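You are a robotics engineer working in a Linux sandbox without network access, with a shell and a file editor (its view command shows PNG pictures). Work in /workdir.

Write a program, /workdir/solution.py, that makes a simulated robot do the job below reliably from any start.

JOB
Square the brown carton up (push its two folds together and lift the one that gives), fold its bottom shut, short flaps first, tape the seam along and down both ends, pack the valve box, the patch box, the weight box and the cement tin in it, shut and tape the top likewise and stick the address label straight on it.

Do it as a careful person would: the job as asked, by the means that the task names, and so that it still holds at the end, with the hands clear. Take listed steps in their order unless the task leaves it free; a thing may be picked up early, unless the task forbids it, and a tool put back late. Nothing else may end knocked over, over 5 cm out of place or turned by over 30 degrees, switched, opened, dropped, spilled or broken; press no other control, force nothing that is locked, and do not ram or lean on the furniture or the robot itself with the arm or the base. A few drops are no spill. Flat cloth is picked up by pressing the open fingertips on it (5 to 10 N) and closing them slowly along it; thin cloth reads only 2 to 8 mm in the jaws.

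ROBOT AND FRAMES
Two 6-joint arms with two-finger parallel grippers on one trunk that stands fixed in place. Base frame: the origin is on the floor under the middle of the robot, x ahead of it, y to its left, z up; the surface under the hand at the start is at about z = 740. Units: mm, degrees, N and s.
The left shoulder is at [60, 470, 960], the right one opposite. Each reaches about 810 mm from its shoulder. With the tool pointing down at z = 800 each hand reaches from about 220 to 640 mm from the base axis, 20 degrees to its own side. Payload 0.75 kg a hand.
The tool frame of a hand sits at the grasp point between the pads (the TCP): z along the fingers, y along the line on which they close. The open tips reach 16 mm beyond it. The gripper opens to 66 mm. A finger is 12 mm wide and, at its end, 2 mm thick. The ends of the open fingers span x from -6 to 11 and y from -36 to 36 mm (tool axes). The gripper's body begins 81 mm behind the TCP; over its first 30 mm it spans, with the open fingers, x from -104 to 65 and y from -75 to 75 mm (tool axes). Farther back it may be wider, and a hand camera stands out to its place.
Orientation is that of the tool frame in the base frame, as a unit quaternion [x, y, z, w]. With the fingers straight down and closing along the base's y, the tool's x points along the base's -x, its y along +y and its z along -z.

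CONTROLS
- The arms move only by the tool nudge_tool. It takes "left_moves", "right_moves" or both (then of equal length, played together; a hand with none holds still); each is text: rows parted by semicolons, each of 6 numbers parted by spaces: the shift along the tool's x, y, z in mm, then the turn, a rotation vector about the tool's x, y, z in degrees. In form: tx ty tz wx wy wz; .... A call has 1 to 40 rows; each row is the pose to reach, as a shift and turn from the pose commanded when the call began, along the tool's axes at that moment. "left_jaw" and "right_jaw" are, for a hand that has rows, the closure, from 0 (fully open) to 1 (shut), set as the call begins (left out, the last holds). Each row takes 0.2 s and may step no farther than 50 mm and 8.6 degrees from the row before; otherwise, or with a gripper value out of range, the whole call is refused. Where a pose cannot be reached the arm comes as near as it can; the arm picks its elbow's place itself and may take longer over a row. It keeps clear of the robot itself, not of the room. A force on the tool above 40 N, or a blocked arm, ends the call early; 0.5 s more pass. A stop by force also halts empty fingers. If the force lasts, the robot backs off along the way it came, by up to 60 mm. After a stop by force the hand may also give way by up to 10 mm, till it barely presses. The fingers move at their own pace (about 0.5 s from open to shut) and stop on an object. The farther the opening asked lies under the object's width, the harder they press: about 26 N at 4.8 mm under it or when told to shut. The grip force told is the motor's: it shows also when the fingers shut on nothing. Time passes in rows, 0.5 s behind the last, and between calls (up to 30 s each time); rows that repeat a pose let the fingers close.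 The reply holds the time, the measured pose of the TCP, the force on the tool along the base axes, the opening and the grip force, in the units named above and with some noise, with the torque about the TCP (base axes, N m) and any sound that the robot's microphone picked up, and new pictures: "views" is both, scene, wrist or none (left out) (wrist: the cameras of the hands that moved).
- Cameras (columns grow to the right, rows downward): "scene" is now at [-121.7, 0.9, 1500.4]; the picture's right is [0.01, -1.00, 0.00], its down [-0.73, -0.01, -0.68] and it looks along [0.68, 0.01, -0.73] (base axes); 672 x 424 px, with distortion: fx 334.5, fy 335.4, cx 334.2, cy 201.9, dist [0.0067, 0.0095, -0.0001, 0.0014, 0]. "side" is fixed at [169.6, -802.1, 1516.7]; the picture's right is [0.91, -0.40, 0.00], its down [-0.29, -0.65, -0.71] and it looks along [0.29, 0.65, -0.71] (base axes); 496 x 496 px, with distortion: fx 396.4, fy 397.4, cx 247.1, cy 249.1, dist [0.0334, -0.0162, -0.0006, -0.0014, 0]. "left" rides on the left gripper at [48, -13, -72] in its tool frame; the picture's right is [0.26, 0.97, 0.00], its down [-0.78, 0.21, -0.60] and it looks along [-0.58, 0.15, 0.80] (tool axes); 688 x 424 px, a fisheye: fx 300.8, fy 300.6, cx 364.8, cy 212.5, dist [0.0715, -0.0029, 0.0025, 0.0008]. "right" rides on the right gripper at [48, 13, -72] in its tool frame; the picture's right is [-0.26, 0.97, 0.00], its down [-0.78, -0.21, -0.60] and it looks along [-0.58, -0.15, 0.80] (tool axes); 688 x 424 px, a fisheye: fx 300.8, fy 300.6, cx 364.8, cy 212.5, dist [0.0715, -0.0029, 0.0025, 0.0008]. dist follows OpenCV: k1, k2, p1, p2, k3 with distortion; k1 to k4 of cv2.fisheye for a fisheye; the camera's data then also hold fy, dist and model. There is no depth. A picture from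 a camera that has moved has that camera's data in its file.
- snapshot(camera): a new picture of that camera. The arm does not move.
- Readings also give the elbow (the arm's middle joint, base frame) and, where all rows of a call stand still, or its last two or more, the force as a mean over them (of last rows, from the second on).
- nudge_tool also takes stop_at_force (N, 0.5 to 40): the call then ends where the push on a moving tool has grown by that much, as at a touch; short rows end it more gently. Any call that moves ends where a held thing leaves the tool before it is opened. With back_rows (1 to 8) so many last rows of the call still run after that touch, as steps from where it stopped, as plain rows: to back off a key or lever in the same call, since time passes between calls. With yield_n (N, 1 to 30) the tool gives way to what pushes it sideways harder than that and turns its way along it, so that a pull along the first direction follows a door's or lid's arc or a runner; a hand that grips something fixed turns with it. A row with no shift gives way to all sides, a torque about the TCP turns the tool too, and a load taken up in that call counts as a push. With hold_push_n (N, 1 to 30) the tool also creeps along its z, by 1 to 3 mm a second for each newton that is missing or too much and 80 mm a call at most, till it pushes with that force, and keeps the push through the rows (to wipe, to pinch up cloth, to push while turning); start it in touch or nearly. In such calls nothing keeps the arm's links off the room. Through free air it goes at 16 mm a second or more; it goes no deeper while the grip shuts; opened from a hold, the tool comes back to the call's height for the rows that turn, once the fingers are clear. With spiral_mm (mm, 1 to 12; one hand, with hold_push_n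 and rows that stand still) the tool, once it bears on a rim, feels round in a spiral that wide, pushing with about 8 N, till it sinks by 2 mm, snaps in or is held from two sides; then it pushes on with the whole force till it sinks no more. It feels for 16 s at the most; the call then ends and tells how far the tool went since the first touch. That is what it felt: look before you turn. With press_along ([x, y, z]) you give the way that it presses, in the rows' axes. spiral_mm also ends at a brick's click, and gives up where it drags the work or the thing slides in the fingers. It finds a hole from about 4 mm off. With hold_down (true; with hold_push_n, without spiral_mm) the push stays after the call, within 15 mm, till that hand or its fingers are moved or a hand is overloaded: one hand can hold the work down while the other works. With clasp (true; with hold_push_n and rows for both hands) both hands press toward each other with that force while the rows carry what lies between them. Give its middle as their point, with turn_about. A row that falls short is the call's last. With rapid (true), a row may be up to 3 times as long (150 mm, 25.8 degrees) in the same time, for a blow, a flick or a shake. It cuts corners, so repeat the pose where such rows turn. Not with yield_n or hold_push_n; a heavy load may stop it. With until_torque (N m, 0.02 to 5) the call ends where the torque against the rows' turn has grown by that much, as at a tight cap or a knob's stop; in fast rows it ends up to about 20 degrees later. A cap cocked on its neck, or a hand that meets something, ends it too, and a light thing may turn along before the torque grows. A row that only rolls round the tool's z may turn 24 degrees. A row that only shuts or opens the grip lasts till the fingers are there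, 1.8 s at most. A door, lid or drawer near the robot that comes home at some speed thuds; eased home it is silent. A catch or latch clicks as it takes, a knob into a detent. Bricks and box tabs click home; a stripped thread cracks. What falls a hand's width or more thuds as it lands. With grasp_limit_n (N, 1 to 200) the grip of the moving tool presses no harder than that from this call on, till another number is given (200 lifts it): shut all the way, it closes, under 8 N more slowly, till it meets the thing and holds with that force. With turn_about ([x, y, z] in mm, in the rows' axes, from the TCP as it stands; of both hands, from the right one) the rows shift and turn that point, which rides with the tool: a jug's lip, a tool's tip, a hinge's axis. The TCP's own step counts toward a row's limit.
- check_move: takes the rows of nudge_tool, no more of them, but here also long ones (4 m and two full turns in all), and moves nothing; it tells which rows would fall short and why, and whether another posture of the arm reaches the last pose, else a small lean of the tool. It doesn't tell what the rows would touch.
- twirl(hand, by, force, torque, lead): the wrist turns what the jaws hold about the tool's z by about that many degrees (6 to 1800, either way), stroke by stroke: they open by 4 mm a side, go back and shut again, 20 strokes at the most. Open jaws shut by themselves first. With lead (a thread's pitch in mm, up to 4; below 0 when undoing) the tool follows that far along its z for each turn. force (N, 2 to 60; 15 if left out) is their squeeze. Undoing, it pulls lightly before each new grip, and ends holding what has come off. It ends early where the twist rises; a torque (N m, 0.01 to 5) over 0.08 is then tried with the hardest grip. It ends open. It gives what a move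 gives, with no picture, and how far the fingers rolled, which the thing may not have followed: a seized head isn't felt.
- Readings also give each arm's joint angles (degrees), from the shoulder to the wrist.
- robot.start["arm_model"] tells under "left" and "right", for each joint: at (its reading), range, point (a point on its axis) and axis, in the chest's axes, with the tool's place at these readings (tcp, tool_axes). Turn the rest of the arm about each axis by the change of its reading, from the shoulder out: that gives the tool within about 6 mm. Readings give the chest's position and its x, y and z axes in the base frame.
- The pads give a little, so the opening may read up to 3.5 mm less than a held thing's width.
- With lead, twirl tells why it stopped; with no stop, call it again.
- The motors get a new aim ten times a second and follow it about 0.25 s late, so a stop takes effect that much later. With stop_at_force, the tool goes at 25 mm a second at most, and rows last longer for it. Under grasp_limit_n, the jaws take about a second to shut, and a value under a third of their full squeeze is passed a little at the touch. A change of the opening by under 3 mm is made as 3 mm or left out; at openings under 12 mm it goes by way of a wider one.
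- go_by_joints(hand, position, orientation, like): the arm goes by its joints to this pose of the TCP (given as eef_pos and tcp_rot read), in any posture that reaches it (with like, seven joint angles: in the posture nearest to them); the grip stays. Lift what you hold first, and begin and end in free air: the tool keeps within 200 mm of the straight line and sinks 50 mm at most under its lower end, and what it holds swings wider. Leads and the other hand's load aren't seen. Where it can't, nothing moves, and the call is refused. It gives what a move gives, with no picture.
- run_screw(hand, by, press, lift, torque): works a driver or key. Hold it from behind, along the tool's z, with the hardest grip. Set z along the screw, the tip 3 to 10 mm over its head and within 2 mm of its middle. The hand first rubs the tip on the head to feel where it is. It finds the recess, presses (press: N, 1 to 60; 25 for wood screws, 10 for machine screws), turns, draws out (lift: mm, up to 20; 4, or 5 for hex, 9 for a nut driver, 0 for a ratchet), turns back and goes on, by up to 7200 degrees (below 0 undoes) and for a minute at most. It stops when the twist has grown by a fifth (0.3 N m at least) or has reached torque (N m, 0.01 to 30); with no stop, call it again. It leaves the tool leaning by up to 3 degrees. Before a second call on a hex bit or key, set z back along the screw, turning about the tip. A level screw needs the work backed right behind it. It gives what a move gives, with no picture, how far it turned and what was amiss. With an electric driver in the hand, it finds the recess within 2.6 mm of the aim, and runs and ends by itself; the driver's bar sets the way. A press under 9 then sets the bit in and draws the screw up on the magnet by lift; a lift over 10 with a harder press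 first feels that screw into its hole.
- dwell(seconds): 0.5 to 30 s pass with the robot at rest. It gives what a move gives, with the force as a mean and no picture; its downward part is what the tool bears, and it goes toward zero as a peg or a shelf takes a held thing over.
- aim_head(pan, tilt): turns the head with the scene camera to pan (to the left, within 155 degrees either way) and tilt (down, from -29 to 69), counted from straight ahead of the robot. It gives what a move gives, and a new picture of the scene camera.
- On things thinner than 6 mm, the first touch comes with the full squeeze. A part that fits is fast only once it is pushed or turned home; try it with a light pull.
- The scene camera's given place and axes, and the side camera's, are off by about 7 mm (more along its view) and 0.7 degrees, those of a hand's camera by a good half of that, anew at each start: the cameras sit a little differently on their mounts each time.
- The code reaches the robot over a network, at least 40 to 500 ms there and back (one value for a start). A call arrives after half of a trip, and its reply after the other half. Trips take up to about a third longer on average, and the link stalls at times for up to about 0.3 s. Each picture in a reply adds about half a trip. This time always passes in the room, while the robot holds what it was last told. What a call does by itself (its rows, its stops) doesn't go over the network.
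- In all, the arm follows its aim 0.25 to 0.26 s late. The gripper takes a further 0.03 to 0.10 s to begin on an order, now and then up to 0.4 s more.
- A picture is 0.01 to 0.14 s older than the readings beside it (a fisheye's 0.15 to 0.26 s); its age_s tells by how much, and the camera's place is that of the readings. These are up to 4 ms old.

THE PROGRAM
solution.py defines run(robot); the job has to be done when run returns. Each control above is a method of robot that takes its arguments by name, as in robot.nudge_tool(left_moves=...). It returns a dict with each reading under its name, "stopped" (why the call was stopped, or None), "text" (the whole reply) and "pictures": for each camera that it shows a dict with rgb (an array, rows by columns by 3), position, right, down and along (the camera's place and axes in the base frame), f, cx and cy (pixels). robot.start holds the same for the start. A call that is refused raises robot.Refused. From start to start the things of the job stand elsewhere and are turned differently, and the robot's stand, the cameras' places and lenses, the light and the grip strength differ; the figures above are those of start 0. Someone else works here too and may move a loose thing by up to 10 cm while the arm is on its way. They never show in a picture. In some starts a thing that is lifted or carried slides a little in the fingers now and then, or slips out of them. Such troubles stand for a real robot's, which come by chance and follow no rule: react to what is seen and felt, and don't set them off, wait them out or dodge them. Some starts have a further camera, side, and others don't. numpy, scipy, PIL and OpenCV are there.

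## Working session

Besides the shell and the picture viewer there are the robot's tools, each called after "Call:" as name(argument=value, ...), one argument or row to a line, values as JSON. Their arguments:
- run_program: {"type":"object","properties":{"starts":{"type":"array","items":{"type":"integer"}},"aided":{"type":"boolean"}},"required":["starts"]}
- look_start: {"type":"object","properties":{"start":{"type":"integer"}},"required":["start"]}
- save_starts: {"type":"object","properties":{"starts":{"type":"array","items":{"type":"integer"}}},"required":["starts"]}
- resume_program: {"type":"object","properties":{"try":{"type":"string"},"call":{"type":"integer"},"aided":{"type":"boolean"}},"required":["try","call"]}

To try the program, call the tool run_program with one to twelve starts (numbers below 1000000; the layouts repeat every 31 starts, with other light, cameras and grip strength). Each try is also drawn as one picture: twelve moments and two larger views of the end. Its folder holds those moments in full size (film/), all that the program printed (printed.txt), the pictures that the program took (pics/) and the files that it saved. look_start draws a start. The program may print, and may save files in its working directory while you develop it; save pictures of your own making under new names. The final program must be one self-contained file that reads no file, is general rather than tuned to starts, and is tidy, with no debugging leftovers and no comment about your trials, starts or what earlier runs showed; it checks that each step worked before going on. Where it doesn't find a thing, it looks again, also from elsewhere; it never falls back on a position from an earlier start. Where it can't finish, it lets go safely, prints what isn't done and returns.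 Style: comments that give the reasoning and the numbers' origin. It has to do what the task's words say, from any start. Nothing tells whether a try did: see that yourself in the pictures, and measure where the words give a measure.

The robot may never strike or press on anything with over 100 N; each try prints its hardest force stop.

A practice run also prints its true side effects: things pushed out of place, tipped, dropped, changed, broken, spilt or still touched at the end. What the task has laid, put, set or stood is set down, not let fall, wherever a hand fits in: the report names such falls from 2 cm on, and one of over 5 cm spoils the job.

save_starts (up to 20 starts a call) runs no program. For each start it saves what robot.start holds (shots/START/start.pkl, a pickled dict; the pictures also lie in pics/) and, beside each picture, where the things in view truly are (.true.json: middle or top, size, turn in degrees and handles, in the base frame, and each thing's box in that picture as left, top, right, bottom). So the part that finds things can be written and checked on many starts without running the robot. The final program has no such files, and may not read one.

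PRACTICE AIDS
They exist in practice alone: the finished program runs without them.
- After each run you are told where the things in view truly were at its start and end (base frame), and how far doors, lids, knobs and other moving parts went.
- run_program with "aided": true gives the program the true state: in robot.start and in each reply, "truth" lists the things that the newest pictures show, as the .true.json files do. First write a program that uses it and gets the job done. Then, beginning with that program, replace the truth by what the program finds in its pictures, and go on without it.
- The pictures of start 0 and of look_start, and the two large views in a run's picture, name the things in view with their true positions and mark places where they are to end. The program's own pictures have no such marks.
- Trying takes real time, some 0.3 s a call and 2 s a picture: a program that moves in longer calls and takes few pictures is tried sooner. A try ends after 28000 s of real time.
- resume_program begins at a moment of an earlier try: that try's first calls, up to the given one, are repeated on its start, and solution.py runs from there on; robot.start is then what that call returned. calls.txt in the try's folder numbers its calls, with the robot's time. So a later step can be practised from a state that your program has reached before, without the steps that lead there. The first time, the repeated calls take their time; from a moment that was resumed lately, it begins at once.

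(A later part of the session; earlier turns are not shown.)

```bash
cd /workdir && cat src/g_job.py
```

```text
# ---------------------------------------------------------------- the job

FIXED = ("stand", "back", "spares", "feeder", "nook", "gun")
# Angles of the four upper flaps: standing, shut, and as they spring back while they are folded one after the other.
UPRIGHT, SHUT = (0, 0, 0, 0), (90, 90, 90, 90)
HALF_FOLDED = ((65, 65, 0, 0), (75, 75, 40, 0), (75, 75, 40, 40))
# Where the roller presses on the end walls: the tape goes about 55 mm down, as on the picture board.
TAPE_HEIGHTS = (-9, -28, -44)
# Where the hands' cameras search for what the head's doesn't find.
LEFT_SPOTS = grid((330, 470, 600), (150, -100))
RIGHT_SPOTS = grid((440, 300, 580), (-680, -420))


def on_bench(point):
    return 200 < point[0] < 690 and -620 < point[1] < 700


class Job:
    def __init__(self, robot):
        self.bot = Mover(robot)
        self.goods, self.carried = {}, None
        self.gun = self.gun_home = self.hold = self.label = self.twist = self.flat = self.top = None
        self.squaring_spot = self.taping_spot = self.packing_spot = self.sweep = None
        self.again, self.opened, self.shut, self.skew = 0, False, False, 0.0

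    @property
    def room(self):
        return self.bot.room

    def steps(self):
        def shutting(side):
            return [(f"fold the {side}'s short flaps", self.fold_short), (f"fold the {side}'s long flaps", self.fold_long),
                    (f"tape the {side}", self.lay_tape), (f"put the gun back and check the {side}'s tape", self.finish_taping)]

        return ([("calibrate", self.bot.survey), ("find the things", self.look_round), ("make room", self.make_room),
                 ("square the carton up", self.square_up), ("stand it up", self.stand_up)]
                + shutting("bottom") + [("turn the carton over", self.turn_over)]
                + [(f"pack the {name}", functools.partial(self.pack, name)) for name in SIZES]
                + [("slide the carton back", self.slide_back)] + shutting("top")
                + [("stick the label on", self.stick_label), ("check the label", self.check_label)])

    def attempt(self, step, count=4):
        """Each step begins from how things are, so after trouble it can be done again."""
        for k in range(count):
            self.again = k
            try:
                if self.again:
                    self.recover()
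                return step()
            except Trouble as trouble:
                print("again:", trouble, [(f.name, f.lineno) for f in traceback.extract_tb(trouble.__traceback__)][1:4])  # dev
                if k == count - 1:
                    raise
                print(f"Trying again, as {trouble}.")

    def recover(self):
        """Takes the hands out of touch, and sets a carried good down again or finds where it fell."""
        holding = self.holding_shut()
        if holding:
            # A stop takes the push off both hands, and the flaps would lift this one.
            self.bot.move({L: holding_seam(self.top, -30)}, mm=8)
        self.bot.back_off(R)
        if not holding:
            self.bot.back_off(L)
        if self.carried and self.bot.arm[L].load is not None:
            self.set_down(self.carried[0])
        self.carried = None
        for name in [name for name in self.goods if name not in self.room.solids]:
            self.see_good(name)

    def let_go(self):
        """Leaves everything lying and the hands clear, as far as that can still be done."""
        for step in (self.recover, self.put_gun_back, lambda: self.bot.back_off(L), lambda: self.bot.clear_off(L, R)):
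                step()

    # ------------------------------------------------------------ looking

    def note_good(self, good):
        self.goods[good.name] = good
        self.room.solids[good.name] = [good_solid(good)]
        t = Spy.T.get(good.name)  # dev
        log(good.name, good.size, good.frame[:2, 3], round(yaw_of(good.frame)), t and ("err", good.frame[:2, 3] - t["centre"][:2], round(wrap(yaw_of(good.frame) - t["yaw"], 180)), t["tilt"]))  # dev

    def see_good(self, name):
        """Finds a good on the bench, or else in the open carton, and then strikes it off."""
        packing = self.top is not None and self.top[2, 3] < TABLE + ON_BOTTOM + 1 and self.top[2, 2] > 0.9
        for view in self.bot.views(L, [self.top[:2, 3], *LEFT_SPOTS] if packing else LEFT_SPOTS):
            # Farther to the right lies the gun, whose handle would pass for the patch box.
            for miss, good in find_good(view, name, lambda p: on_bench(p) and p[1] > -380):
                if packing and np.all(np.abs(at(inv(self.top), good.frame[:3, 3])[:2]) < (HALF_SHORT, HALF_LONG)):
                    log(name, "in carton", good.size, at(inv(self.top), good.frame[:3, 3]), "%.1f" % miss)  # dev
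                    del self.goods[name]
                    return self.room.solids.pop(name, None)
                if miss < 4.5:
                    return self.note_good(good)
        raise Trouble(f"the {name} isn't seen")

    def note_gun(self, frame):
        self.gun = frame
        self.room.solids["gun"] = gun_solids(frame)
        log("gun", frame[:3, 3], round(yaw_of(frame)), frame[2, 2])  # dev

    def see_flat(self, view, guess, reach, turn):
        x, support = locate(view, flat_model, [guess], reach, turn, (8, 8, 3))
        log("flat", x, "%.2f" % support, carton_words())  # dev
        if support < 0.4:
            raise Trouble("the flat carton isn't seen")
        self.flat = level(*x)
        self.room.solids["carton"] = [Solid(self.flat, (-FLAT_HALF, -FLAT_LONG, 0), (FLAT_HALF, 0, 14))]

    def look_round(self):
        bot = self.bot
        log(bot.errors)  # dev
        if self.again:
            bot.call("aim_head", pan=-8 + 6 * (-1) ** self.again, tilt=46 + 3 * self.again)
        bot.clear_off(L, R)
        view = bot.see()
        self.see_flat(view, (450, -20, 0), (140, 180), 36)
        self.see_label()
        for name in SIZES:
            self.see_good(name)
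        if not self.see_gun():
            raise Trouble("the tape gun isn't seen")
        self.room.map_bench(view, [at(good.frame, good.corners) for good in self.goods.values()]
                            + [at(self.flat, block((-FLAT_HALF - 8, FLAT_HALF + 8), (-FLAT_LONG - 8, 8), (0, 12))),
                               at(self.label, block((-58, 90), (-62, 62), (-75, 0))),
                               at(self.gun, np.vstack([ring(-105, 59, 56, (-29, 29)), HANDLE, block((-180, 12), (-12, 32), (-29, 26))]))])

    # ------------------------------------------------------------ planning

    def margin(self, paths, names=FIXED):
        """How well the hands can follow their poses: mm of room, or twice the degrees of joint slack if that is less."""
        return min(min(self.room.clearance(hand_balls(hand, chain(path, 40, 20)), only=names), 2 * ease(hand, path))
                   for hand, path in paths.items())

    def squaring_margin(self, flat, names=FIXED):
        margin = self.room.clearance(flat_balls(flat), only=names)
        margin = margin if margin < 0 else min(margin, self.margin(squaring_paths(flat), names))
        lying = lying_frame((*lying_spot(flat)[:2, 3], yaw_of(flat), 0))
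        return margin if margin < 0 else min(margin, self.margin({R: standing_path(lying, self.taping_spot)}, names))

    def next_drag(self, flat, names=FIXED):
        """(point, shift, frames) of the drag that brings the flat carton nearest to its spot and touches least."""
        goal, options = flat_balls(self.squaring_spot)[:, :3], []
        for spot in grid((0, -90, 90), (-40, -110, -185, -240, -330), [0]):
            point = at(flat, spot)
            way = at(self.squaring_spot, spot) - point
            for aside_by in (0, 20, -20) if point[0] > self.room.front + 20 else ():
                shift = way * min(1, 70 / (norm(way) + 1)) + aside_by * Y
                frames = dragged(flat, point, shift)
                balls = [flat_balls(frame) for frame in frames[1:]]
                if norm(shift) > 8:
                    squeeze = max(0, 10 - self.room.clearance(np.vstack(balls), only=names))
                    options.append((np.linalg.norm(balls[-1][:, :3] - goal, axis=1).mean() + 2 * squeeze, point, shift, frames))
        for _, point, shift, frames in sorted(options, key=lambda o: o[0]):
            if self.margin({R: [on_flat(point, 60), on_flat(point, 0), on_flat(point + shift, 0)]}) > 6:
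                return point, shift, frames
        raise Trouble("the flat carton is out of reach")

    def plan(self):
        """Chooses where the carton is squared up, and notes all the room that the work will take."""
        front = self.room.front
        self.taping_spot = level(max(378, front + 95), -182, 40, TABLE + ON_FLAPS)
        self.packing_spot = level(max(345, front + 80), -55, 18, TABLE + ON_BOTTOM)
        spots = grid(np.arange(max(365, front + 70), 450, 15), np.arange(-96, 110, 12), (0, 10, -10))
        best = 0
        for spot in sorted(spots, key=lambda s: norm((s - (385, -60, 5)) * (1, 0.6, 3))):
            margin = self.squaring_margin(level(*spot))
            if margin > best:
                best, self.squaring_spot = margin, level(*spot)
            if best > 14:
                break
        if best < 4:
            raise Trouble("no room to square the carton up")
        frames = [self.flat]
        for _ in range(6):
            if gap(frames[-1], self.squaring_spot)[0] > 10 or gap(frames[-1], self.squaring_spot)[1] > 3:
                frames += self.next_drag(frames[-1])[2]
        balls = [flat_balls(frame) for frame in frames]
        balls += [hand_balls(hand, chain(path, 20, 10)) for hand, path in squaring_paths(self.squaring_spot).items()]
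        balls += [carton_balls(blend(self.taping_spot, shifted(self.packing_spot, 84 * Z), s), ON_FLAPS, 0) for s in (0, 0.5, 1)]
        balls += [hand_balls(L, [turning(*step, 18)[L] for step in turning_steps(self.packing_spot)], 0)]
        balls = np.vstack(balls)
        self.sweep = balls[balls[:, 2] - balls[:, 3] < TABLE + 70]
        log("plan", self.squaring_spot[:2, 3], round(yaw_of(self.squaring_spot)), "margin %.0f" % best, "front", front, self.room.left, np.array(gap(frames[-1], self.squaring_spot)), "touch %.0f" % self.room.clearance(np.vstack([flat_balls(f) for f in frames]), only=FIXED), len(frames))  # dev

    # ------------------------------------------------------------ the goods

    def in_the_way(self, good):
        return good_solid(good).clearance(self.sweep) < 12

    def awkward(self, good):
        """Whether the good is easier to take now than it will be when it is to be packed."""
        holds = self.holds(good)
        return holds and not self.packing(good, self.packing_spot, min(8, holds[0][0] - 3))

    def holds(self, good, top=None, gone=(), cramped=False):
        """The grasps that there are room and reach for: (score, slant, grasp, wrist's bend), best first.
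        The open carton stands at top, and the goods named in gone are packed."""
        found = []
        for slant, grasp in grasps(good, cramped):
            path = taking(good.frame @ grasp)
            balls = hand_balls(L, path[:3] + [backed(path[2], mm) for mm in (10, 20, 30)], good.opening)
            room = self.room.clearance(balls, skip=(good.name, "carton", *gone) + ("nook",) * cramped)
            room = room if top is None else min(room, carton_solid(top, FLAP).clearance(balls))
            # The balls are some mm fatter than the fingers.
            if room > -4:
                found += [(min(room, 10) + min(slack, 15) / 3, slant, grasp, np.sign(q[4])) for slack, q in ways(L, path) if slack > 2]
        return sorted(found, key=lambda f: -f[0])

    def packing(self, good, top, least=-4):
        """A grasp, the wrist's bend and the way into the carton, or None. The good should come down nearly level."""
        wanted = SLOTS[good.name][2]
        holds = self.holds(good, top, list(SIZES)[:list(SIZES).index(good.name)])
        for score, slant, grasp, bend in sorted(holds, key=lambda h: abs(h[1] - wanted) / 2 - h[0]):
            if abs(slant - wanted) < 20 and score > least:
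                return grasp, bend, packing_path(top, good, grasp)
        return None

    def parking(self, good, top=None):
        """A grasp, the wrist's bend and the nearest place out of the way from where the good can be packed, or None."""
        here, room, holds = good.frame, self.room, self.holds(good, top)
        yaws = (yaw_of(here),) if good.round else (-40, 0, 45, 90, 140, 180, -135, -90)
        spots = grid(np.arange(room.front + 35, 620, 15), np.arange(60, room.left - 30, 15), yaws)
        others = [name for name in self.goods if name != good.name] + ["stand"]
        for spot in sorted(spots, key=lambda s: norm(s[:2] - here[:2, 3]) + 0.3 * abs(wrap(s[2] - yaw_of(here)))) if holds else ():
            there = good.moved(level(*spot))
            balls = placed(there.frame, good_balls(good))
            if (balls[:, 0].min() < room.front + 12 or balls[:, 1].max() > room.left - 15 or room.clearance(balls, only=FIXED) < 14
                    or room.clearance(balls, only=others) < 28 or good_solid(there).clearance(self.sweep) < 22
                    or not self.packing(there, self.packing_spot, 12)):
                continue
            again = [hold for hold in self.holds(there) if hold[0] > 9]
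            for _, _, grasp, bend in holds:
                if any(np.allclose(grasp, hold[2]) and bend == hold[3] for hold in again):
                    return grasp, bend, there
        return None

    def take(self, name, choose):
        """Grasps a good. choose(good) gives (grasp, wrist's bend, where it is to go); that last is returned.

        The hand's camera looks last, as the good may have been moved while the arm was on its way."""
        bot, arm, last_miss = self.bot, self.bot.arm[L], 99
        for look in range(4):
            before = self.goods[name]
            choice = choose(before)
            if choice is None:
                raise Trouble(f"no way to take the {name}")
            grasp, bend, goal = choice
            bot.travel(L, taking(before.frame @ grasp), bend)
            bot.grip({L: before.opening}, 2)
            found = find_good(bot.see(L), name, lambda p: norm(p[:2] - before.frame[:2, 3]) < 130)
            if found and found[0][0] < 3.5:
                miss, good = found[0]
                # Partly hidden by a neighbour, it may seem to lie on another face.
                if good.size != before.size and miss > last_miss:
                    break
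                last_miss = miss
                turn = 0 if good.round else wrap(yaw_of(good.frame) - yaw_of(before.frame), 180)
                self.note_good(good.moved(level(*good.frame[:2, 3], yaw_of(before.frame) + turn)))
                if good.size == before.size and gap(good.frame, before.frame)[0] < 15 and abs(turn) < 12:
                    break
< truncated lines 266-320 >
...good.frame, waiting[0].frame)[0]) if waiting else []
            good = next((good for good in waiting + list(filter(self.awkward, unmoved)) + near if self.parking(good)), None)
            if good is None:
                break
            self.set_down(self.take(good.name, self.parking))
            unmoved.remove(good)
        if waiting:
            raise Trouble(f"the {waiting[0].name} can't be moved out of the way")

    # ------------------------------------------------------------ squaring up

    def slide_flat(self):
        """Presses on the flat carton and drags it to the chosen spot: the pads hold it better than the bench does."""
        bot, around = self.bot, FIXED + tuple(SIZES)
        bot.clear_off(L)
        for drags in range(12):
            bot.clear_off(R)
            self.see_flat(bot.see(), (*self.flat[:2, 3], yaw_of(self.flat)), (110, 110), 24)
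            far, turn = gap(self.flat, self.squaring_spot)
            log("margin", self.squaring_margin(self.flat, around), far, turn)  # dev
            if far < 25 + 5 * drags and turn < 6 + drags and self.squaring_margin(self.flat, around) > 8 - drags:
                return
            point, shift, frames = self.next_drag(self.flat, around)
            bot.travel(R, [on_flat(point, 60), on_flat(point, -7), on_flat(point + shift, -7)])
            bot.move({R: on_flat(point, 2)}, mm=12, jaws={R: 0})
            # 6 mm of give in the arm presses with about 14 N, and then the hand trails by 4 mm.
            bot.press({R: -3 * Z}, {R: 5})
            bot.shift({R: shift + 4 * unit(shift)}, mm=12, rest=1)
            bot.shift({R: 70 * Z}, mm=20)
            self.flat = frames[-1]
        raise Trouble("the flat carton won't slide")

    def pry_open(self):
        """Pushes the folds together and carries the right one up, till the walls stand. Returns the flat carton's frame."""
        bot, left, right = self.bot, self.bot.arm[L], self.bot.arm[R]
        paths = squaring_paths(self.flat)
        for hand in (L, R):
            bot.travel(hand, paths[hand])
        bot.move({hand: shifted(paths[hand][1], 18 * Z) for hand in (L, R)}, jaws={L: OPEN, R: OPEN})
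        bot.settle(L, R)
        # Both hands feel for the bench. The left stays pressed on it, as a stop. The right fold is 4 mm above it.
        bot.shift({L: -18 * Z, R: -18 * Z}, mm=6)
        bot.press({L: -2.5 * Z, R: -2 * Z}, {L: 5.5, R: 3})
        rep("touch")  # dev
        if max(at(arm.pose, TIP * Z)[2] for arm in (left, right)) > TABLE + 11:
            raise Trouble("a hand has come down on the flat carton")
        height = right.pose[2, 3] + 4
        bot.move({R: pose((*right.aim[:2, 3], height), right.aim[:3, :3])})
        bot.settle(R)
        # With less than about 24 N the carton tips up without opening.
        push = self.flat[:3, 1]
        for _ in range(16):
            bot.shift({R: 5 * push + np.clip(height - right.pose[2, 3], -2, 2) * Z}, mm=3)
            if right.lag(push) > 19 or right.force @ push < -28:
                break
        else:
            raise Trouble("the flat carton gives no hold")
        log("push", "lag %.1f" % right.lag(push), "z %.1f" % (right.pose[2, 3] - height), right.force, left.force)  # dev
        bot.shift({R: 45 * Z + 3 * push}, mm=5)
        kt("lifted"); rep("", [R])  # dev
        flat = self.flat @ pose((0, at(inv(self.flat) @ left.pose, TIP * Z)[1], 0))
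        bot.move({R: [raising(flat, angle) for angle in (22, 30, 40, 48)]}, mm=6, deg=3)
        kt("48"); rep("", [R])  # dev
        # The left hand leans back, out of the rising wall's way.
        bot.move({L: at_left_fold(flat, -3, 2, 50), R: raising(flat, 56)}, mm=5, deg=3)
        bot.send({R: [raising(flat, angle) for angle in range(58, 87, 2)]})
        kt("86"); rep("", [R])  # dev
        bot.move({L: [shifted(left.aim, 40 * Z), shearing(flat @ pose(-120 * Y), 90)[L]]}, mm=10, deg=3)
        return flat

    def bend(self, base, start, end):
        """Bends the walls from the angle start to end, and holds them while the creases set."""
        bot, home, back = self.bot, lying_spot(self.flat), end < 90
        path = [shearing(blend(base, home, s), start + s * (end - start), 0, back) for s in np.linspace(0, 1, 20)]
        bot.move({hand: [step[hand] for step in path] for hand in (L, R)}, mm=10)
        kt("bent %d" % end); rep()  # dev
        bot.call("dwell", seconds=15)
        path = [shearing(home, angle, out, back) for angle, out in ((end, 0), ((end + 90) / 2, 3), (90, 10), (90, 40))]
        bot.move({hand: [step[hand] for step in path] + [shifted(path[-1][hand], 50 * Z)] for hand in (L, R)}, mm=10)

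    def fit_lying(self, view, skews):
        home = lying_spot(self.flat)
        guesses = [(*at(home, (0, HALF_SHORT * sin(skew), 0))[:2], yaw_of(home), skew) for skew in skews]
        return locate(view, lying_model, guesses, *(((90, 90), 30) if self.again else ((36, 60), 9)), (8, 8, 3, 8))

    def see_lying(self, skews):
        """Returns the frame under the lying carton, and by how much its walls lean."""
        self.bot.clear_off(L, R)
        x, support = self.fit_lying(self.bot.see(), skews)
        log("lying", x, "%.2f" % support, carton_words())  # dev
        if support < 0.4:
            raise Trouble("the opened carton isn't seen")
        self.top = lying_frame(x)
        wide = 125 + abs(HALF_SHORT * sin(x[3]))
        self.room.solids["carton"] = [Solid(level(*x[:3]), (-140, -wide, 0), (140, wide, 180))]
        return level(*x[:3]) @ pose(-HALF_SHORT * sin(x[3]) * Y), x[3]

    def square_up(self):
        """The creases keep about 0.7 of a bend that is held, more or less by the card; so bend, look and bend again."""
        bot, end = self.bot, 126
        if not self.opened:
            self.slide_flat()
            self.flat, self.opened = self.pry_open(), True
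            self.room.solids["carton"] = [Solid(lying_spot(self.flat), (-150, -150, 0), (150, 150, 180))]
            self.bend(self.flat @ pose(-120 * Y), 90, end)
        for _ in range(5):
            base, skew = self.see_lying((-30, -15, 0, 15))
            # Friction in the creases holds the walls anywhere within some degrees; that is put right once it stands.
            if -5 < skew < 10:
                return
            end = min(140, max(end, 110) - 0.8 * skew) if skew < 0 else 75
            path = [shearing(base, 90 + skew, out, skew > 0) for out in (40, 0)]
            for hand in (L, R):
                bot.travel(hand, [shifted(path[0][hand], 50 * Z), path[0][hand], shearing(lying_spot(self.flat), end, 0, skew > 0)[hand]])
            bot.move({hand: [step[hand] for step in path] for hand in (L, R)}, mm=15, jaws={L: OPEN, R: OPEN})
            self.bend(base, 90 + skew, end)
        raise Trouble("the carton won't stay square")

    def stands(self):
        self.bot.clear_off(L, R)
        view = self.bot.see()
        standing, lying = self.fit_standing(view, self.taping_spot, [UPRIGHT], 2)[1], self.fit_lying(view, [0])[1]
        log("stands %.2f lies %.2f" % (standing, lying))  # dev
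        return standing > lying

    def stand_up(self):
        if not (self.again and self.stands()):
            if self.again:
                self.square_up()
            self.tip_up()
            if not self.stands():
                raise Trouble("the carton has fallen back")
        self.top = self.taping_spot
        self.see_flaps(UPRIGHT, doubt=1)

    def pinch(self, hand):
        """The card reads over 2 mm in the jaws."""
        self.bot.grip({hand: 0}, grasp_limit_n=200)
        rep("pinch", [hand])  # dev
        if self.bot.arm[hand].width < 1:
            raise Trouble("the flap isn't in the fingers")

    def tip_up(self):
        bot = self.bot
        path = standing_path(self.top, self.taping_spot)
        bot.grip({R: 44}, 1)
        bot.travel(R, path)
        bot.settle(R)
        bot.move({R: path[1]}, mm=15)
        self.pinch(R)
        bot.move({R: path[2:-1]}, mm=12, deg=4, rest=2)
        kt("up"); rep("", [R])  # dev
        bot.grip({R: 30})
        bot.move({R: path[-1]}, mm=15)
        self.note_standing(self.taping_spot, FLAP)

    def note_standing(self, top, above):
        self.top = top
        self.room.solids["carton"] = [carton_solid(top, above)]

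    def fit_standing(self, view, top, guesses, doubt):
        """guesses: for the upper flaps. The greater the doubt (0 to 2), the farther round top the carton is sought."""
        reach, turn = ((18, 6), (42, 15), (108, 30))[doubt]
        # Once it is taped, it stays square.
        skews = ((0,), (0, -12), (0, -15, -30))[doubt * (self.gun_home is None)]
        guesses = [(*top[:2, 3], yaw_of(top), skew, *flaps) for flaps in guesses for skew in skews]
        return locate(view, standing_model(top[2, 3] - TABLE), guesses, (reach, reach), turn, (8, 8, 3, 3, 8, 8, 8, 8))

    def see_standing(self, *guesses, doubt=None):
        """Finds the standing carton again. Returns the angles of its upper flaps."""
        view = self.bot.see()
        x, support = self.fit_standing(view, self.top, guesses, 2 * bool(self.again) if doubt is None else doubt)
        log("standing", x, "%.2f" % support, carton_words())  # dev
        if support < 0.4 and doubt != 2:
            return self.see_standing(*guesses, doubt=2)
        if support < 0.4:
            raise Trouble("the carton isn't seen standing")
        top = level(*x[:3], self.top[2, 3])
        self.skew, self.shut = x[3], looks_shut(view, top)
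        flaps = vec(*SHUT) if self.shut else x[4:]
        self.note_standing(top, FLAP * cos(np.abs(flaps).min()))
        return flaps

    def see_flaps(self, *guesses, doubt=None):
        """As see_standing, with the hands clear. A carton that is off its place for folding and taping is put there;
        both arms reach across it, so there is little play to either side."""
        self.bot.clear_off(L, R)
        flaps = self.see_standing(*guesses or (UPRIGHT, *HALF_FOLDED, SHUT), doubt=doubt)
        if np.any(gap(self.top, self.taping_spot) > vec(30, 10)) or abs(self.top[1, 3] - self.taping_spot[1, 3]) > 17:
            self.slide_to(self.taping_spot, flaps)
        return flaps

    # ------------------------------------------------------------ folding

    def fold_short(self):
        """Both short flaps at once, so that the pushes cancel; far past level and held there, as they spring back."""
        bot = self.bot
        if self.again:
            self.see_flaps()
        if self.top[2, 3] > TABLE + ON_BOTTOM + 1:
            self.true_up()
        arcs = {hand: [pushing_short(self.top, hand, angle) for angle in range(0, 121, 10)] for hand in (L, R)}
        for hand in (L, R):
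            bot.travel(hand, [pushing_short(self.top, hand, 0, 40)] + arcs[hand])
        bot.grip({L: OPEN, R: OPEN}, 1)
        bot.settle(L, R)
        bot.move(arcs, mm=8)
        kt("short"); rep()  # dev
        bot.call("dwell", seconds=10)
        bot.move({hand: [pushing_short(self.top, hand, angle, off) for angle, off in ((100, 4), (80, 6), (50, 15), (20, 50))]
                  for hand in (L, R)}, mm=15)
        bot.clear_off(L, R)
        if self.see_standing(HALF_FOLDED[0])[:2].min() < 45:
            raise Trouble("the short flaps don't stay folded")

    def fold_long(self, begun=False):
        """The short flaps have to be level, or the long ones jam on them: the right fingers wedge them down.
        That is no longer needed once the far flap leans over them."""
        far = 0
        if begun or self.again:
            self.bot.back_off(L)
            flaps = self.see_flaps()
            # The head sees the far flap nearly edge-on; once both were folded, they have sprung back alike.
            # Past 40 degrees the lower of the open fingers would come too near the end wall.
            far = min(40, flaps[3] if flaps[3] > 25 else flaps[2] * (flaps[2] > 15))
            if not far and flaps[:2].min() < 45:
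                self.fold_short()
        bot, top, right = self.bot, self.top, self.bot.arm[R]
        bot.travel(R, [wedging(top, 120), wedging(top, -33), straddling(top, 0, 60), straddling(top, 90, 60), straddling(top, 90, -45)])
        bot.travel(L, [pinching(top, far, -45)] + [pinching(top, angle) for angle in (far, 55, 80)])
        bot.grip({L: OPEN, R: OPEN}, 1)
        if not far:
            bot.move({R: wedging(top, 45)})
            bot.settle(L, R)
            bot.move({R: wedging(top, -16)}, mm=6)
            # A little give in the jaws keeps the flaps' edges from snapping past level.
            bot.grip({R: right.width - 2.5}, 2)
            bot.move({R: wedging(top, -33)}, mm=4)
            kt("wedged"); rep("", [R])  # dev
        bot.move({L: pinching(top, far)}, mm=15)
        self.pinch(L)
        bot.move({L: [pinching(top, angle) for angle in np.linspace(far, 55, 12)]})
        kt("55"); rep()  # dev
        bot.grip({R: 10})
        bot.move({R: wedging(top, 110)}, mm=15)
        bot.move({L: [pinching(top, angle) for angle in range(60, 81, 5)]})
        kt("80"); rep("", [L])  # dev
        # The near flap is pushed close to the left hand, which keeps the carton from sliding and turning.
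        beside = straddling(top, 0, 60, 28)
        bot.move({R: [shifted(beside, 56 * Z), beside]}, mm=20, deg=8, jaws={R: OPEN})
        bot.move({R: [straddling(top, angle, 60) for angle in range(0, 81, 10)]}, mm=6)
        kt("near"); rep()  # dev
        bot.call("dwell", seconds=5)
        bot.move({R: [straddling(top, 60, 60, 3), straddling(top, 40, 60, 14), straddling(top, 30, 60, 24), straddling(top, 30, -45, 24)]}, mm=15)
        kt("over"); rep("", [R])  # dev
        bot.move({R: [straddling(top, angle, -45) for angle in (40, 50, 60, 68)]}, mm=6)
        bot.move({L: pinching(top, 66)}, deg=4)
        bot.grip({L: 22})
        kt("hand over"); rep()  # dev
        bot.move({L: [pinching(top, 66, -18), shifted(pinching(top, 66, -30), 50 * Z)]}, mm=12)
        bot.move({R: [straddling(top, 80, -45), straddling(top, 90, -45), straddling(top, 90, -45, -10)]}, mm=5, rest=2)
        kt("shut"); rep("", [R])  # dev
        self.note_standing(top, 2)
        self.hold_shut()
        kt("held"); rep()  # dev
        bot.shift({R: 70 * Z}, mm=12)
        if not self.holding_shut():
            raise Trouble("the long flaps don't lie flat")

    def hold_shut(self):
        bot = self.bot
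        bot.grip({L: OPEN}, 1)
        bot.travel(L, [holding_seam(self.top, 50), holding_seam(self.top, -55)])
        bot.settle(L)
        bot.move({L: holding_seam(self.top, -30)}, mm=8, rest=2)

    def holding_shut(self):
        """Whether the left fingertips are on the seam, no higher than flaps that lie flat would let them be."""
        if self.top is None:
            return False
        x, y, z = at(inv(self.top) @ self.bot.arm[L].pose, TIP * Z)
        log("seam hold", vec(x, y, z))  # dev
        return abs(x) < 20 and abs(y - 20) < 30 and -12 < z < 14
```

```bash
cd /workdir && sed -n 238,330p src/g_job.py
```

```text
                if any(np.allclose(grasp, hold[2]) and bend == hold[3] for hold in again):
                    return grasp, bend, there
        return None

    def take(self, name, choose):
        """Grasps a good. choose(good) gives (grasp, wrist's bend, where it is to go); that last is returned.

        The hand's camera looks last, as the good may have been moved while the arm was on its way."""
        bot, arm, last_miss = self.bot, self.bot.arm[L], 99
        for look in range(4):
            before = self.goods[name]
            choice = choose(before)
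            if choice is None:
                raise Trouble(f"no way to take the {name}")
            grasp, bend, goal = choice
            bot.travel(L, taking(before.frame @ grasp), bend)
            bot.grip({L: before.opening}, 2)
            found = find_good(bot.see(L), name, lambda p: norm(p[:2] - before.frame[:2, 3]) < 130)
            if found and found[0][0] < 3.5:
                miss, good = found[0]
                # Partly hidden by a neighbour, it may seem to lie on another face.
                if good.size != before.size and miss > last_miss:
                    break
                last_miss = miss
                turn = 0 if good.round else wrap(yaw_of(good.frame) - yaw_of(before.frame), 180)
                self.note_good(good.moved(level(*good.frame[:2, 3], yaw_of(before.frame) + turn)))
                if good.size == before.size and gap(good.frame, before.frame)[0] < 15 and abs(turn) < 12:
                    break
            elif look < 3:
                self.see_good(name)
        else:
            # The fingers may hide a good from their own camera; the head's fit is then good enough for the jaws.
            if self.goods[name] is not before:
                raise Trouble(f"the {name} isn't seen clearly")
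        good = self.goods[name]
        path = taking(good.frame @ grasp)
        bot.move({L: path[1]})
        bot.settle(L)
        # If the good has been moved since the look, a finger lands on it with over 20 mm still to go.
        bot.move({L: backed(path[2], 10)}, mm=12)
        log("descent lag %.1f" % arm.lag(path[2][:3, 2]), name)  # dev
        if arm.lag(path[2][:3, 2]) > 7:
            raise Trouble(f"a finger has landed on the {name}")
        bot.move({L: path[2]}, mm=12)
        bot.settle(L)
        rep("at good", [L])  # dev
        del self.room.solids[name]
        # Enough for the heaviest good, and gentle on the boxes.
        bot.grip({L: 0}, 7, grasp_limit_n=15)
        rep("gripped", [L])  # dev
        if not good.size[1] - 12 < arm.width < good.opening - 3:
            raise Trouble(f"the {name} isn't in the jaws")
        arm.carry(placed(inv(grasp), good_balls(good)))
        self.carried = good, grasp, bend
        bot.move({L: path[3]}, mm=16)
        return goal

    def release(self):
        self.bot.arm[L].load = None
        self.bot.grip({L: self.carried[0].opening})
        self.carried = None

    def set_down(self, there):
        bot, (_, grasp, bend) = self.bot, self.carried
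        tool = there.frame @ grasp
        bot.travel(L, [shifted(tool, 80 * Z), tool], bend)
        bot.move({L: shifted(tool, 15 * Z)}, mm=16)
        bot.settle(L)
        bot.move({L: shifted(tool, -3 * Z)}, mm=6)
        rep("put", [L])  # dev
        self.release()
        bot.move({L: taking(tool)[1::-1]}, mm=20)
        self.note_good(there)

    def make_room(self):
        if self.again and self.sweep is None:
            self.look_round()
        self.plan()
        unmoved = list(self.goods.values())
        while True:
            waiting = sorted(filter(self.in_the_way, unmoved), key=lambda good: -good.frame[1, 3])
            # A good that is hemmed in is freed by moving its nearest neighbour.
            near = sorted(unmoved, key=lambda good: gap(good.frame, waiting[0].frame)[0]) if waiting else []
            good = next((good for good in waiting + list(filter(self.awkward, unmoved)) + near if self.parking(good)), None)
            if good is None:
                break
            self.set_down(self.take(good.name, self.parking))
            unmoved.remove(good)
        if waiting:
            raise Trouble(f"the {waiting[0].name} can't be moved out of the way")

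    # ------------------------------------------------------------ squaring up
```

```bash
cd /workdir && cat src/h_job.py
```

```text
    # ------------------------------------------------------------ taping

    def see_gun(self, *views):
        """Looks for the gun lying as it should: in the given pictures, and then in the head's and the right hand's."""
        gun = next((gun for gun in map(find_gun, itertools.chain(views, self.bot.views(R, RIGHT_SPOTS[:2]))) if gun is not None), None)
        if gun is not None:
            self.note_gun(gun)
        return gun is not None

    def fetching_way(self, gun):
        """Straight to its place if there are reach and room for that, and else part of the way."""
        def margin(path):
            return min(ease(R, path), self.room.clearance(hand_balls(R, path, 50), skip=("gun",)))

        hands = list(itertools.product((0, 20, -20), (1, -1)))
        whole = max((fetching(gun, self.gun_home, along, *hand, extra) for along in (-270, -252, -234) for hand in hands for extra in (0, 360)),
                    key=lambda path: min(8, margin(path)))
        return whole if margin(whole) > 2 else max((pulling(gun, self.gun_home, *hand) for hand in hands), key=margin)

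    def gun_is_home(self, mm=30):
        """The jaws may turn it by up to 12 degrees."""
        return self.gun_home is None or np.all(gap(self.gun @ pose(GUN_CENTRE), self.gun_home @ pose(GUN_CENTRE)) < vec(mm, 20))

    def fetch_gun(self):
        """Makes sure that the gun lies where it belongs; it may have slipped out of the hand."""
        bot = self.bot
        for _ in range(4):
            gun = next((gun for gun in map(find_gun_anyhow, bot.views(R, RIGHT_SPOTS)) if gun is not None), None)
            if gun is None:
                break
            self.note_gun(gun)
            if self.gun_is_home():
                return
            bot.travel(R, self.fetching_way(gun))
            bot.grip({R: 50}, 3)
            closer = find_gun_anyhow(bot.see(R))
            self.note_gun(gun if closer is None else closer)
            path = self.fetching_way(self.gun)
            bot.travel(R, path)
            bot.settle(R)
            bot.move({R: path[1]}, mm=12)
            del self.room.solids["gun"]
            bot.grip({R: 0}, 7, grasp_limit_n=200)
            rep("tail", [R])  # dev
            if abs(bot.arm[R].width - 22) < 5:
                bot.move({R: path[2:]}, mm=12, deg=5)
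            bot.grip({R: 50})
            bot.move({R: backed(bot.arm[R].aim, 90)}, mm=20)
        raise Trouble("the tape gun can't be put in its place")

    def see_held_gun(self):
        """The gun shifts in the jaws under load, so its place in them is taken anew before each stretch."""
        bot, arm = self.bot, self.bot.arm[R]
        bot.grip({R: 0}, 1)
        view, model, fits = bot.see(R), held_gun_model(arm.pose), []
        for along in (-196, -208, -184):
            guesses = grid((37, 43, 49, 55), [0], [along], (-20, -14, -8, -2), range(-8, 13, 4))
            fits += [fit_edges([view], model, guess, (4, 0.7, 5, 5, 5), (24, 12, 6, 3)) for guess in guesses]
            x, support = max(fits, key=lambda f: f[1])
            log("held", x, "%.2f" % support, "w", arm.width, "roller", (inv(self.top) @ arm.pose @ inv(on_handle(*x)))[:3, 3])  # dev
            if support > 0.72:
                break
        if support < 0.58:
            raise Trouble("the tape gun isn't seen in the hand")
        self.hold = x
        arm.carry(placed(inv(on_handle(*x)), GUN_BALLS))

    def take_gun(self):
        bot, arm = self.bot, self.bot.arm[R]
        if "gun" not in self.room.solids:
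            self.fetch_gun()
        for _ in range(3):
            before = self.gun
            bot.travel(R, gun_path(before), 1)
            bot.grip({R: OPEN}, 2)
            if not self.see_gun(bot.see(R)):
                del self.room.solids["gun"]
                raise Trouble("the tape gun isn't seen")
            if gap(before, self.gun)[0] < 30:
                break
        # Its place is where it was first found, or where someone has put it since.
        if self.gun_home is None or not self.gun_is_home(42):
            self.gun_home = self.gun
        path = gun_path(self.gun)
        bot.travel(R, path[1:], 1)
        bot.settle(R)
        bot.move({R: path[2]}, mm=12)
        bot.settle(R)
        # A light grip lets the gun swing to its stop as it is lifted; only then is it gripped hard.
        bot.grip({R: 0}, 7, grasp_limit_n=14)
        if abs(arm.width - 22) > 5:
            raise Trouble("the tape gun's handle isn't in the jaws")
        del self.room.solids["gun"]
        self.hold = vec(48, 0, -194, -9)
        arm.carry(placed(inv(on_handle(*self.hold)), GUN_BALLS))
        bot.move({R: path[3]}, mm=12, rest=2)
        bot.grip({R: 0}, grasp_limit_n=200)
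        self.see_held_gun()

    def put_gun_back(self):
        bot, arm = self.bot, self.bot.arm[R]
        if arm.load is not None:
            if not self.holding_shut():
                bot.clear_off(L)
            with contextlib.suppress(Trouble):
                self.see_held_gun()
            path = laying_down(self.gun_home, self.hold)
            bot.travel(R, [shifted(path[0], 50 * Z)] + path, 1)
            bot.settle(R)
            for tool in path:
                bot.move({R: tool}, mm=8)
                if arm.lag(-Z) > 8:
                    break
            rep("laid", [R])  # dev
            arm.load = None
            bot.grip({R: OPEN})
            bot.move({R: backed(arm.aim, 90)}, mm=20)
        if self.gun_home is not None:
            self.fetch_gun()

    def roller(self):
        """Where the roller has got to on the carton."""
        return (inv(self.top) @ self.bot.arm[R].pose @ inv(on_handle(*self.hold)))[:3, 3]

    def roll(self, *stations, mm=8):
        """Takes the roller through stations (as for rolling). Tells whether tape was heard coming off."""
        bot, arm = self.bot, self.bot.arm[R]
        bot.heard.clear()
        bot.move({R: [rolling(self.top, *s) @ on_handle(*self.hold) for s in stations]}, mm=mm, deg=4)
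        log(vec(*stations[-1]), "lag", self.top[:3, :3].T @ (arm.pose - arm.aim)[:3, 3], "at", self.roller(), arm.width, *self.bot.heard)  # dev
        # As the handle twists in the jaws it pries them open, by 3 mm at some 15 degrees.
        if arm.width > arm.load_width + 3:
            raise Trouble("the tape gun has caught on something")
        return "rip" in bot.heard

    def grip_gives(self):
        return self.bot.arm[R].width > self.bot.arm[R].load_width + 0.5

    def overpressed(self, way):
        """The tape takes from 3 to 5 N on; at about twice that the carton slides. At the near end the joints'
        friction makes for 2 mm more of lag."""
        return self.bot.arm[R].lag(self.top[:3, :3] @ way) > 9 + 2 * (way[1] < 0) or self.grip_gives()

    def hover(self, *stations):
        self.roll(*stations, mm=16)
        self.bot.settle(R)
        self.see_held_gun()

    def at_far_end(self, along, height):
        """The station there. The more squarely the gun points at a wall, the harder it can press before it twists in
        the jaws; but low on the upright carton its roll would come down on the bench."""
        return -along, height, np.interp(self.top[2, 3] + height - TABLE, (66, 84), (150, 153))

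    def at_near_end(self, along, height):
        """Here the hand would come down on the robot's stand, and the arm is nearly stretched. The bank lifts the
        hand and keeps the handle's tail against the palm. Bank and swing may add up to 14 degrees; at 20 no tape takes."""
        for tilts in ((pitch, *tilt) for pitch in range(5, 20) for tilt in ((11, 8), (7, 12))):
            tools = [rolling(self.top, y, height, *tilts) @ on_handle(*self.hold) for y in (148, 125)]
            if ease(R, tools, 1) > 3 and all(ik(R, tool, self.bot.arm[R].q)[2] > BENT + 6 and self.bot.over_stand(R, tool) for tool in tools):
                break
        return along, height, *tilts

    def tape_wall(self, end, station, heights):
        """The tape takes in stretches of 20 mm. In each the roller presses harder step by step till that is heard,
        and the left hand pushes back against it; it stops if the carton slides. The gun's weight makes the arm sag.
        Where the grip gives first, the stretch gets a second go."""
        along, sag, wall, finished = 140, 6, 131, set()
        self.hover(station(148, heights[0] + sag))
        self.bot.shift({L: 8 * end * self.top[:3, 1]})
        for height in (height for height in np.repeat(heights, 2) if height not in finished):
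            if self.grip_gives():
                along = 140
                self.hover(station(148, height + sag))
            for _ in range(9):
                if self.roll(station(along, height + sag), mm=4):
                    wall = abs(self.roller()[1])
                    finished.add(height)
                    break
                if self.overpressed(-end * Y) or abs(self.roller()[1]) < wall - 5:
                    along += 2.5
                    break
                along, sag = along - 2.5, sag + np.clip(height - self.roller()[2], -2, 2)
            if not self.grip_gives():
                finished.add(height)

    def tape_along(self, height, stops):
        for along in stops:
            self.roll((along, height, 90))
            # It rolls freely with under 3 mm of lag.
            if self.bot.arm[R].lag(self.top[:3, 1]) > 8:
                raise Trouble("the roller is caught")

    def see_far_end(self):
        """The right hand's picture of the shut carton, and the carton's frame in it. That is within 2 mm of where this
        hand will find it, while the head's may be 8 mm off."""
        top = self.top
        view = self.bot.look_from(R, [at(top, (aside_by, -250, 190)) for aside_by in (0, -50, -100, -150)], at(top, -100 * Y))
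        if view is None:
            raise Trouble("the carton's far end is out of reach")
        x, support = max((fit_edges([view], shut_model(top), guess, (6, 6, 2, 3), (16, 8, 4, 2))
                          for guess in grid([0], (-8, 0, 8), [0], [2])), key=lambda f: f[1])
        log("far end", x, "%.2f" % support)  # dev
        return view, top @ level(*x) if support > 0.2 else top

    def hold_for_taping(self):
        if self.holding_shut():
            self.see_standing(SHUT, doubt=0)
        if not self.holding_shut():
            self.bot.back_off(L)
            self.see_flaps(SHUT, HALF_FOLDED[2])
            if self.shut:
                self.hold_shut()
            else:
                self.fold_long(begun=True)
        self.bot.move({L: holding_seam(self.top, -55)}, mm=8)

    def lay_tape(self):
        bot = self.bot
        if self.again:
            self.put_gun_back()
        bot.clear_off(R)
        self.hold_for_taping()
        top = self.top = at_level(self.see_far_end()[1], self.top[2, 3] - TABLE)
        self.take_gun()
        route = [(-200, 20, 135), (-150, -38, 153), (-113, 35, 90), (110, 0, 90), (148, -6, 19, 7, 12), (160, 110, 70)]
        bot.travel(R, [rolling(top, *s) @ on_handle(*self.hold) for s in route], 1)
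        self.see_held_gun()
        self.tape_wall(-1, self.at_far_end, TAPE_HEIGHTS[::-1])
        self.hover((-150, 5, 150), (-140, 38, 115), (-113, 35, 90))
        for height in range(14, -10, -2):
            if self.roll((-113, height, 90), mm=4) or self.overpressed(-Z):
                break
        height -= 4
        self.tape_along(height, (-113, -95, -35))
        # The roller holds the flaps while the left hand changes over.
        bot.shift({L: 110 * Z}, mm=15)
        bot.grip({L: 0}, 1)
        bot.travel(L, [holding_aside(top, 50), holding_aside(top, -40)])
        bot.move({L: holding_aside(top, -40)}, mm=8)
        self.tape_along(height, (35, 110))
        self.roll((120, 30, 85), (146, 20, 55), mm=12)
        self.tape_wall(1, self.at_near_end, TAPE_HEIGHTS)
        kt("taped")  # dev
        # Drawn away from the carton, the tape parts at the blade.
        self.roll((146, -24, 22), (158, 0, 50), (160, 110, 70), mm=12)
        bot.shift({L: 100 * Z}, mm=15)

    def tape_is_whole(self):
        """The head sees the top and the near end; the right hand looks at the far end, and at the top once more."""
        bot = self.bot
        bot.clear_off(L, R)
        self.see_standing(SHUT, HALF_FOLDED[2])
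        if not self.shut:
            return False
        spots = np.vstack([grid([0], np.linspace(-110, 110, 12), [2]), grid([0], (125, -125), (-12, -31))])
        marks = np.array([tape_marks(view, top, spots) for view, top in ((bot.see(), self.top), self.see_far_end())])
        log("tape", (100 * marks).round())  # dev
        return marks.max(0)[:12].min() > 0.04 and marks.max(0)[12:].min() > 0.2

    def finish_taping(self):
        """A gap in the tape gets a second strip over it."""
        for strips in range(3):
            self.put_gun_back()
            if self.tape_is_whole():
                return
            print("tape has a gap")  # dev
            if strips < 2:
                self.lay_tape()
        raise Trouble("the tape has a gap")

    # ------------------------------------------------------------ moving the carton

    def clasp(self, hands, steps, jaws):
        """Takes the carton between the hands and through some steps. hands(*step, mm off the walls) gives their poses."""
        bot, way = self.bot, steps[0][0][:3, 1]

        def poses(some, out):
            return {hand: [hands(*step, out)[hand] for step in some] for hand in (L, R)}

        bot.grip(jaws, 1)
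        for hand, beside in poses(steps, 18).items():
            bot.travel(hand, [shifted(beside[0], 70 * Z)] + beside + poses(steps[-1:], -10)[hand])
        bot.move(poses(steps[:1], 18), mm=20)
        bot.settle(L, R)
        # 13 mm of give between the two arms clasps with about 10 N. With the joints' friction on top of it,
        # much more would read as a force stop; so the clasp is also eased for the last step.
        for out in range(-3, -22, -2):
            bot.move(poses(steps[:1], out), mm=6, rest=1)
            give = sum(arm.lag(MIRROR[hand] * way) for hand, arm in bot.arm.items())
            log("give", out, round(give, 1), *[arm.force for arm in bot.arm.values()])  # dev
            if give > 8:
                break
        else:
            raise Trouble("the carton isn't between the hands")
        out -= (13 - give) / 2
        held = poses(steps[:-1], out)
        bot.move({hand: held[hand] + poses(steps[-1:], out + 1.5)[hand] for hand in (L, R)}, mm=10, deg=5, rest=1)
        kt("carried"); rep()  # dev
        bot.move(poses(steps[-1:], 18), mm=5)
        bot.shift({L: 70 * Z, R: 70 * Z}, mm=12)

    def true_up(self):
        """The standing carton may have sheared, and its flaps would then jam. It is held for 5 s some way past square."""
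        for k in range(5):
            if abs(self.skew) < 5 + k / 2:
                return
            past = np.clip(-(0.3 + 0.2 * k) * self.skew, -15, 15)
            axis = at_level(self.top, ON_FLAPS - 24)
            self.clasp(truing, [(axis, twist, askew_for_reach(axis)) for twist in [self.skew] + [past] * 25 + [0]], {L: OPEN, R: 0})
            self.see_flaps()
        raise Trouble("the carton won't stand square")

    def slide_to(self, spot, flaps):
        """Slides the standing carton over the bench."""
        height = self.top[2, 3] - TABLE
        goal = at_level(spot, height)
        for slides in range(5):
            self.bot.clear_off(L, R)
            self.see_standing(flaps, doubt=1)
            far, turn = gap(self.top, goal)
            if far < 14 + 5 * slides and turn < 4 + slides:
                return
            route = sliding(self.top, goal) if far > (19 if slides else 50) else [self.top, goal]
            # Hands that come askew turn the carton as they clasp it.
            route = [axis @ askew_for_reach(axis) for axis in (at_level(frame, height - 24) for frame in route)]
            self.clasp(shoving, [(axis,) for axis in chain(route, 40, 10)], {L: 0, R: OPEN})
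            self.note_standing(goal, FLAP * cos(flaps[0]))
        raise Trouble("the carton won't slide to its place")

    def see_roll(self):
        """By how many degrees the taped carton is still to be turned over."""
        self.bot.clear_off(L, R)
        view, down, up = self.bot.see(), at_level(self.top, ON_FLAPS), at_level(self.top, ON_BOTTOM)
        fits = {180: self.fit_standing(view, down, [SHUT], 2), 0: self.fit_standing(view, up, [UPRIGHT], 2),
                90: locate(view, half_turned_model, [(*up[:2, 3], yaw_of(up))], (108, 108), 30, (8, 8, 3))}
        # Both ways up have much the same outline, so the light on the upper end has a say.
        even = looks_shut(view, level(*fits[0][0][:3], down[2, 3]))
        log("turned", even, {k: (f[0][:3], round(f[1], 2)) for k, f in fits.items()})  # dev
        roll = max(fits, key=lambda roll: fits[roll][1] - 0.08 * (roll == (0 if even else 180)))
        self.note_standing(level(*fits[roll][0][:3], (down if roll else up)[2, 3]) @ pose(24 * X * (roll == 90)), FLAP * (roll == 0))
        return roll

    def turn_over(self):
        roll = self.see_roll() if self.again else 180
        if roll == 180:
            self.slide_to(self.packing_spot, SHUT)
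        if roll:
            # With the tips far apart, only one of them would bear if the hand is a degree askew.
            self.clasp(turning, turning_steps(self.top, roll), {L: 0, R: 26})
            if self.see_roll():
                raise Trouble("the carton hasn't turned over")

    # ------------------------------------------------------------ packing

    def pack(self, name):
        bot = self.bot
        if name not in self.goods:
            return
        self.slide_to(self.packing_spot, UPRIGHT)
        # A good that has slipped or been moved may first need a better place, and the carton out of the way for that.
        if not self.packing(self.goods[name], self.top):
            if not self.parking(self.goods[name], self.top):
                self.slide_back()
            self.set_down(self.take(name, lambda good: self.parking(good, self.top)))
            self.slide_to(self.packing_spot, UPRIGHT)
        path = self.take(name, lambda good: self.packing(good, self.top))
        bot.travel(L, path)
        bot.settle(L)
        # The hand has 15 mm to spare between the long flaps. If it lands on the edge of one, it tries to either side.
        for inward in (0, 9, -9):
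            above, tool = (shifted(p, -inward * np.sign(SLOTS[name][0]) * self.top[:3, 0]) for p in path[1:])
            bot.move({L: [above, shifted(tool, 25 * Z)]}, mm=14)
            log("lowered", inward, "lag %.1f" % bot.arm[L].lag(-Z), bot.arm[L].force)  # dev
            if bot.arm[L].lag(-Z) < 8:
                break
        else:
            raise Trouble("the hand doesn't fit between the flaps")
        bot.settle(L)
        bot.move({L: shifted(tool, -2 * Z)}, mm=6, rest=1)
        rep("put", [L])  # dev
        self.release()
        bot.move({L: [above, path[0]]}, mm=16)
        self.see_good(name)
        if name in self.goods:
            raise Trouble(f"the {name} isn't in the carton")

    def slide_back(self):
        """The flaps are lower now, so the hand that folds them needs more room from the robot's own stand."""
        self.taping_spot = at_level(shifted(self.taping_spot, max(0, 400 - self.taping_spot[0, 3]) * X), ON_BOTTOM)
        self.slide_to(self.taping_spot, UPRIGHT)

    # ------------------------------------------------------------ the label

    def see_label(self):
        label = find_label(self.bot.see(), FEEDER_TOP, LABEL_WHITE, 0, lambda p: p[0] > 400 and on_bench(p))
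        if label is None:
            raise Trouble("the label isn't seen on its feeder")
        log("label", label[:2, 3], round(yaw_of(label), 1))  # dev
        self.label = label
        self.room.solids.update(feeder_solids(label))

    def take_label(self):
        """The fingers come askew by the twist; without it, the wrist would be straight over the carton."""
        bot = self.bot

        def margin(choice):
            path = peeling(self.label, *choice)
            return min(self.room.clearance(hand_balls(L, path[:3], 26), skip=("feeder", "nook")), ease(L, path), ease(L, sticking(self.top, choice[1])))

        for _ in range(3):
            bot.clear_off(L)
            self.see_label()
            choice = max(itertools.product((20, 30), (-38, -30, -22, 0, 15, 22)), key=margin)
            bot.travel(L, peeling(self.label, *choice))
            bot.grip({L: 26}, 3)
            x, support = fit_edges([bot.see(L)], label_model(FEEDER_TOP), (*self.label[:2, 3], yaw_of(self.label)), (4, 4, 2), (14, 8, 4))
            log("label way", choice, round(margin(choice)), x, "%.2f" % support)  # dev
            if support > 0.3:
                break
        path = peeling(level(*x, FEEDER_TOP) if support > 0.3 else self.label, *choice)
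        for tool in path[1:3]:
            bot.move({L: tool}, mm=10)
            bot.settle(L)
        bot.grip({L: 0}, 6, grasp_limit_n=200)
        bot.move({L: path[3:]}, mm=6)
        bot.arm[L].carry(points_as_balls([(0, 0, 60)], 10))
        self.twist = choice[1]

    def see_held_label(self):
        """The label's turn and shift in the left fingers, as the right hand's camera sees it hanging."""
        bot, top = self.bot, self.top
        bot.grip({R: OPEN}, 1)
        bot.travel(L, sticking(top, self.twist))
        for along, height in ((125, 85), (140, 70), (110, 100)):
            bot.travel(R, [dabbing(top, along, height), dabbing(top, 45, 0), dabbing(top, -50, 0)])
            bot.settle(L, R)
            bot.grip({L: 0}, 1)
            view, pinch = bot.see(R), bot.arm[L].pose @ inv(on_label(0, self.twist)) @ pose((15 - LABEL_HALF[0]) * X)
            x, support = max((fit_edges([view], held_label_model(pinch), guess, (6, 6, 8, 6), (24, 12, 6, 3))
                              for guess in grid((-6, 6), [0], (-12, 0, 12), (10, 17))), key=lambda f: f[1])
            log("held label", x, "%.2f" % support)  # dev
            if support > 0.45:
                return x[2], x[1]
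        # If it is still on its feeder, the fingers have missed it.
        bot.clear_off(R, L)
        self.see_label()
        bot.arm[L].load = None
        raise Trouble("the label isn't in the fingers")

    def stick_label(self):
        bot = self.bot
        if self.label is None:
            return
        if bot.arm[L].load is None:
            bot.clear_off(L, R)
            self.see_standing(SHUT)
            self.take_label()
        top = self.top
        turn, across = self.see_held_label()
        path = sticking(top, self.twist - turn, -across)
        bot.grip({R: 46}, 1)
        bot.move({L: path[0]})
        bot.settle(L)
        self.label = bot.arm[L].load = None
        bot.move({L: path[1:]}, mm=5)
        # The right hand presses the label down, and holds it while the left finger is drawn off the glue.
        # It dabs with about 10 N, as a wipe would drag the carton along.
        dabs = [[dabbing(top, along, height) for height in (12, -6, -6, 12)] for along in range(50, -51, -10)]
        bot.move({R: sum(dabs[:5], []) + dabs[5][:3]}, mm=9)
        bot.move({L: shifted(path[-1], 5 * Z)}, jaws={L: 14}, rest=3)
        bot.move({L: [shifted(path[-1], top[:3, :3] @ d) for d in ((0, 35, 7), (0, 65, 90))]}, mm=8)
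        bot.move({R: dabs[5][3:] + sum(dabs[6:], []) + [dabbing(top, -50, 70)]}, mm=9)

    def check_label(self):
        bot = self.bot
        bot.clear_off(L, R)
        self.see_standing(SHUT)
        place = label_place(self.top)
        label = find_label(bot.see(), place[2, 3], LABEL_SHEET, yaw_of(place), lambda p: norm((p - place[:3, 3])[:2]) < 60)
        if label is None:
            raise Trouble("the label isn't seen on the carton")
        log("stuck", (inv(place) @ label)[:2, 3], wrap(yaw_of(label) - yaw_of(place), 180), Spy.T.get("address label"))  # dev
        if abs(wrap(yaw_of(label) - yaw_of(place), 180)) > 8:
            raise Trouble("the label is askew")


def run(robot):
    job = Job(robot)
    steps = job.steps()
    for k, (_, step) in enumerate(steps):
        try:
            job.attempt(step)
        except Exception as trouble:
            job.let_go()
            print(f"Stopped, as {trouble}. Not done: {'; '.join(words for words, _ in steps[k:])}.")
            return
    print("Done: the carton is packed, taped and labelled.")
```

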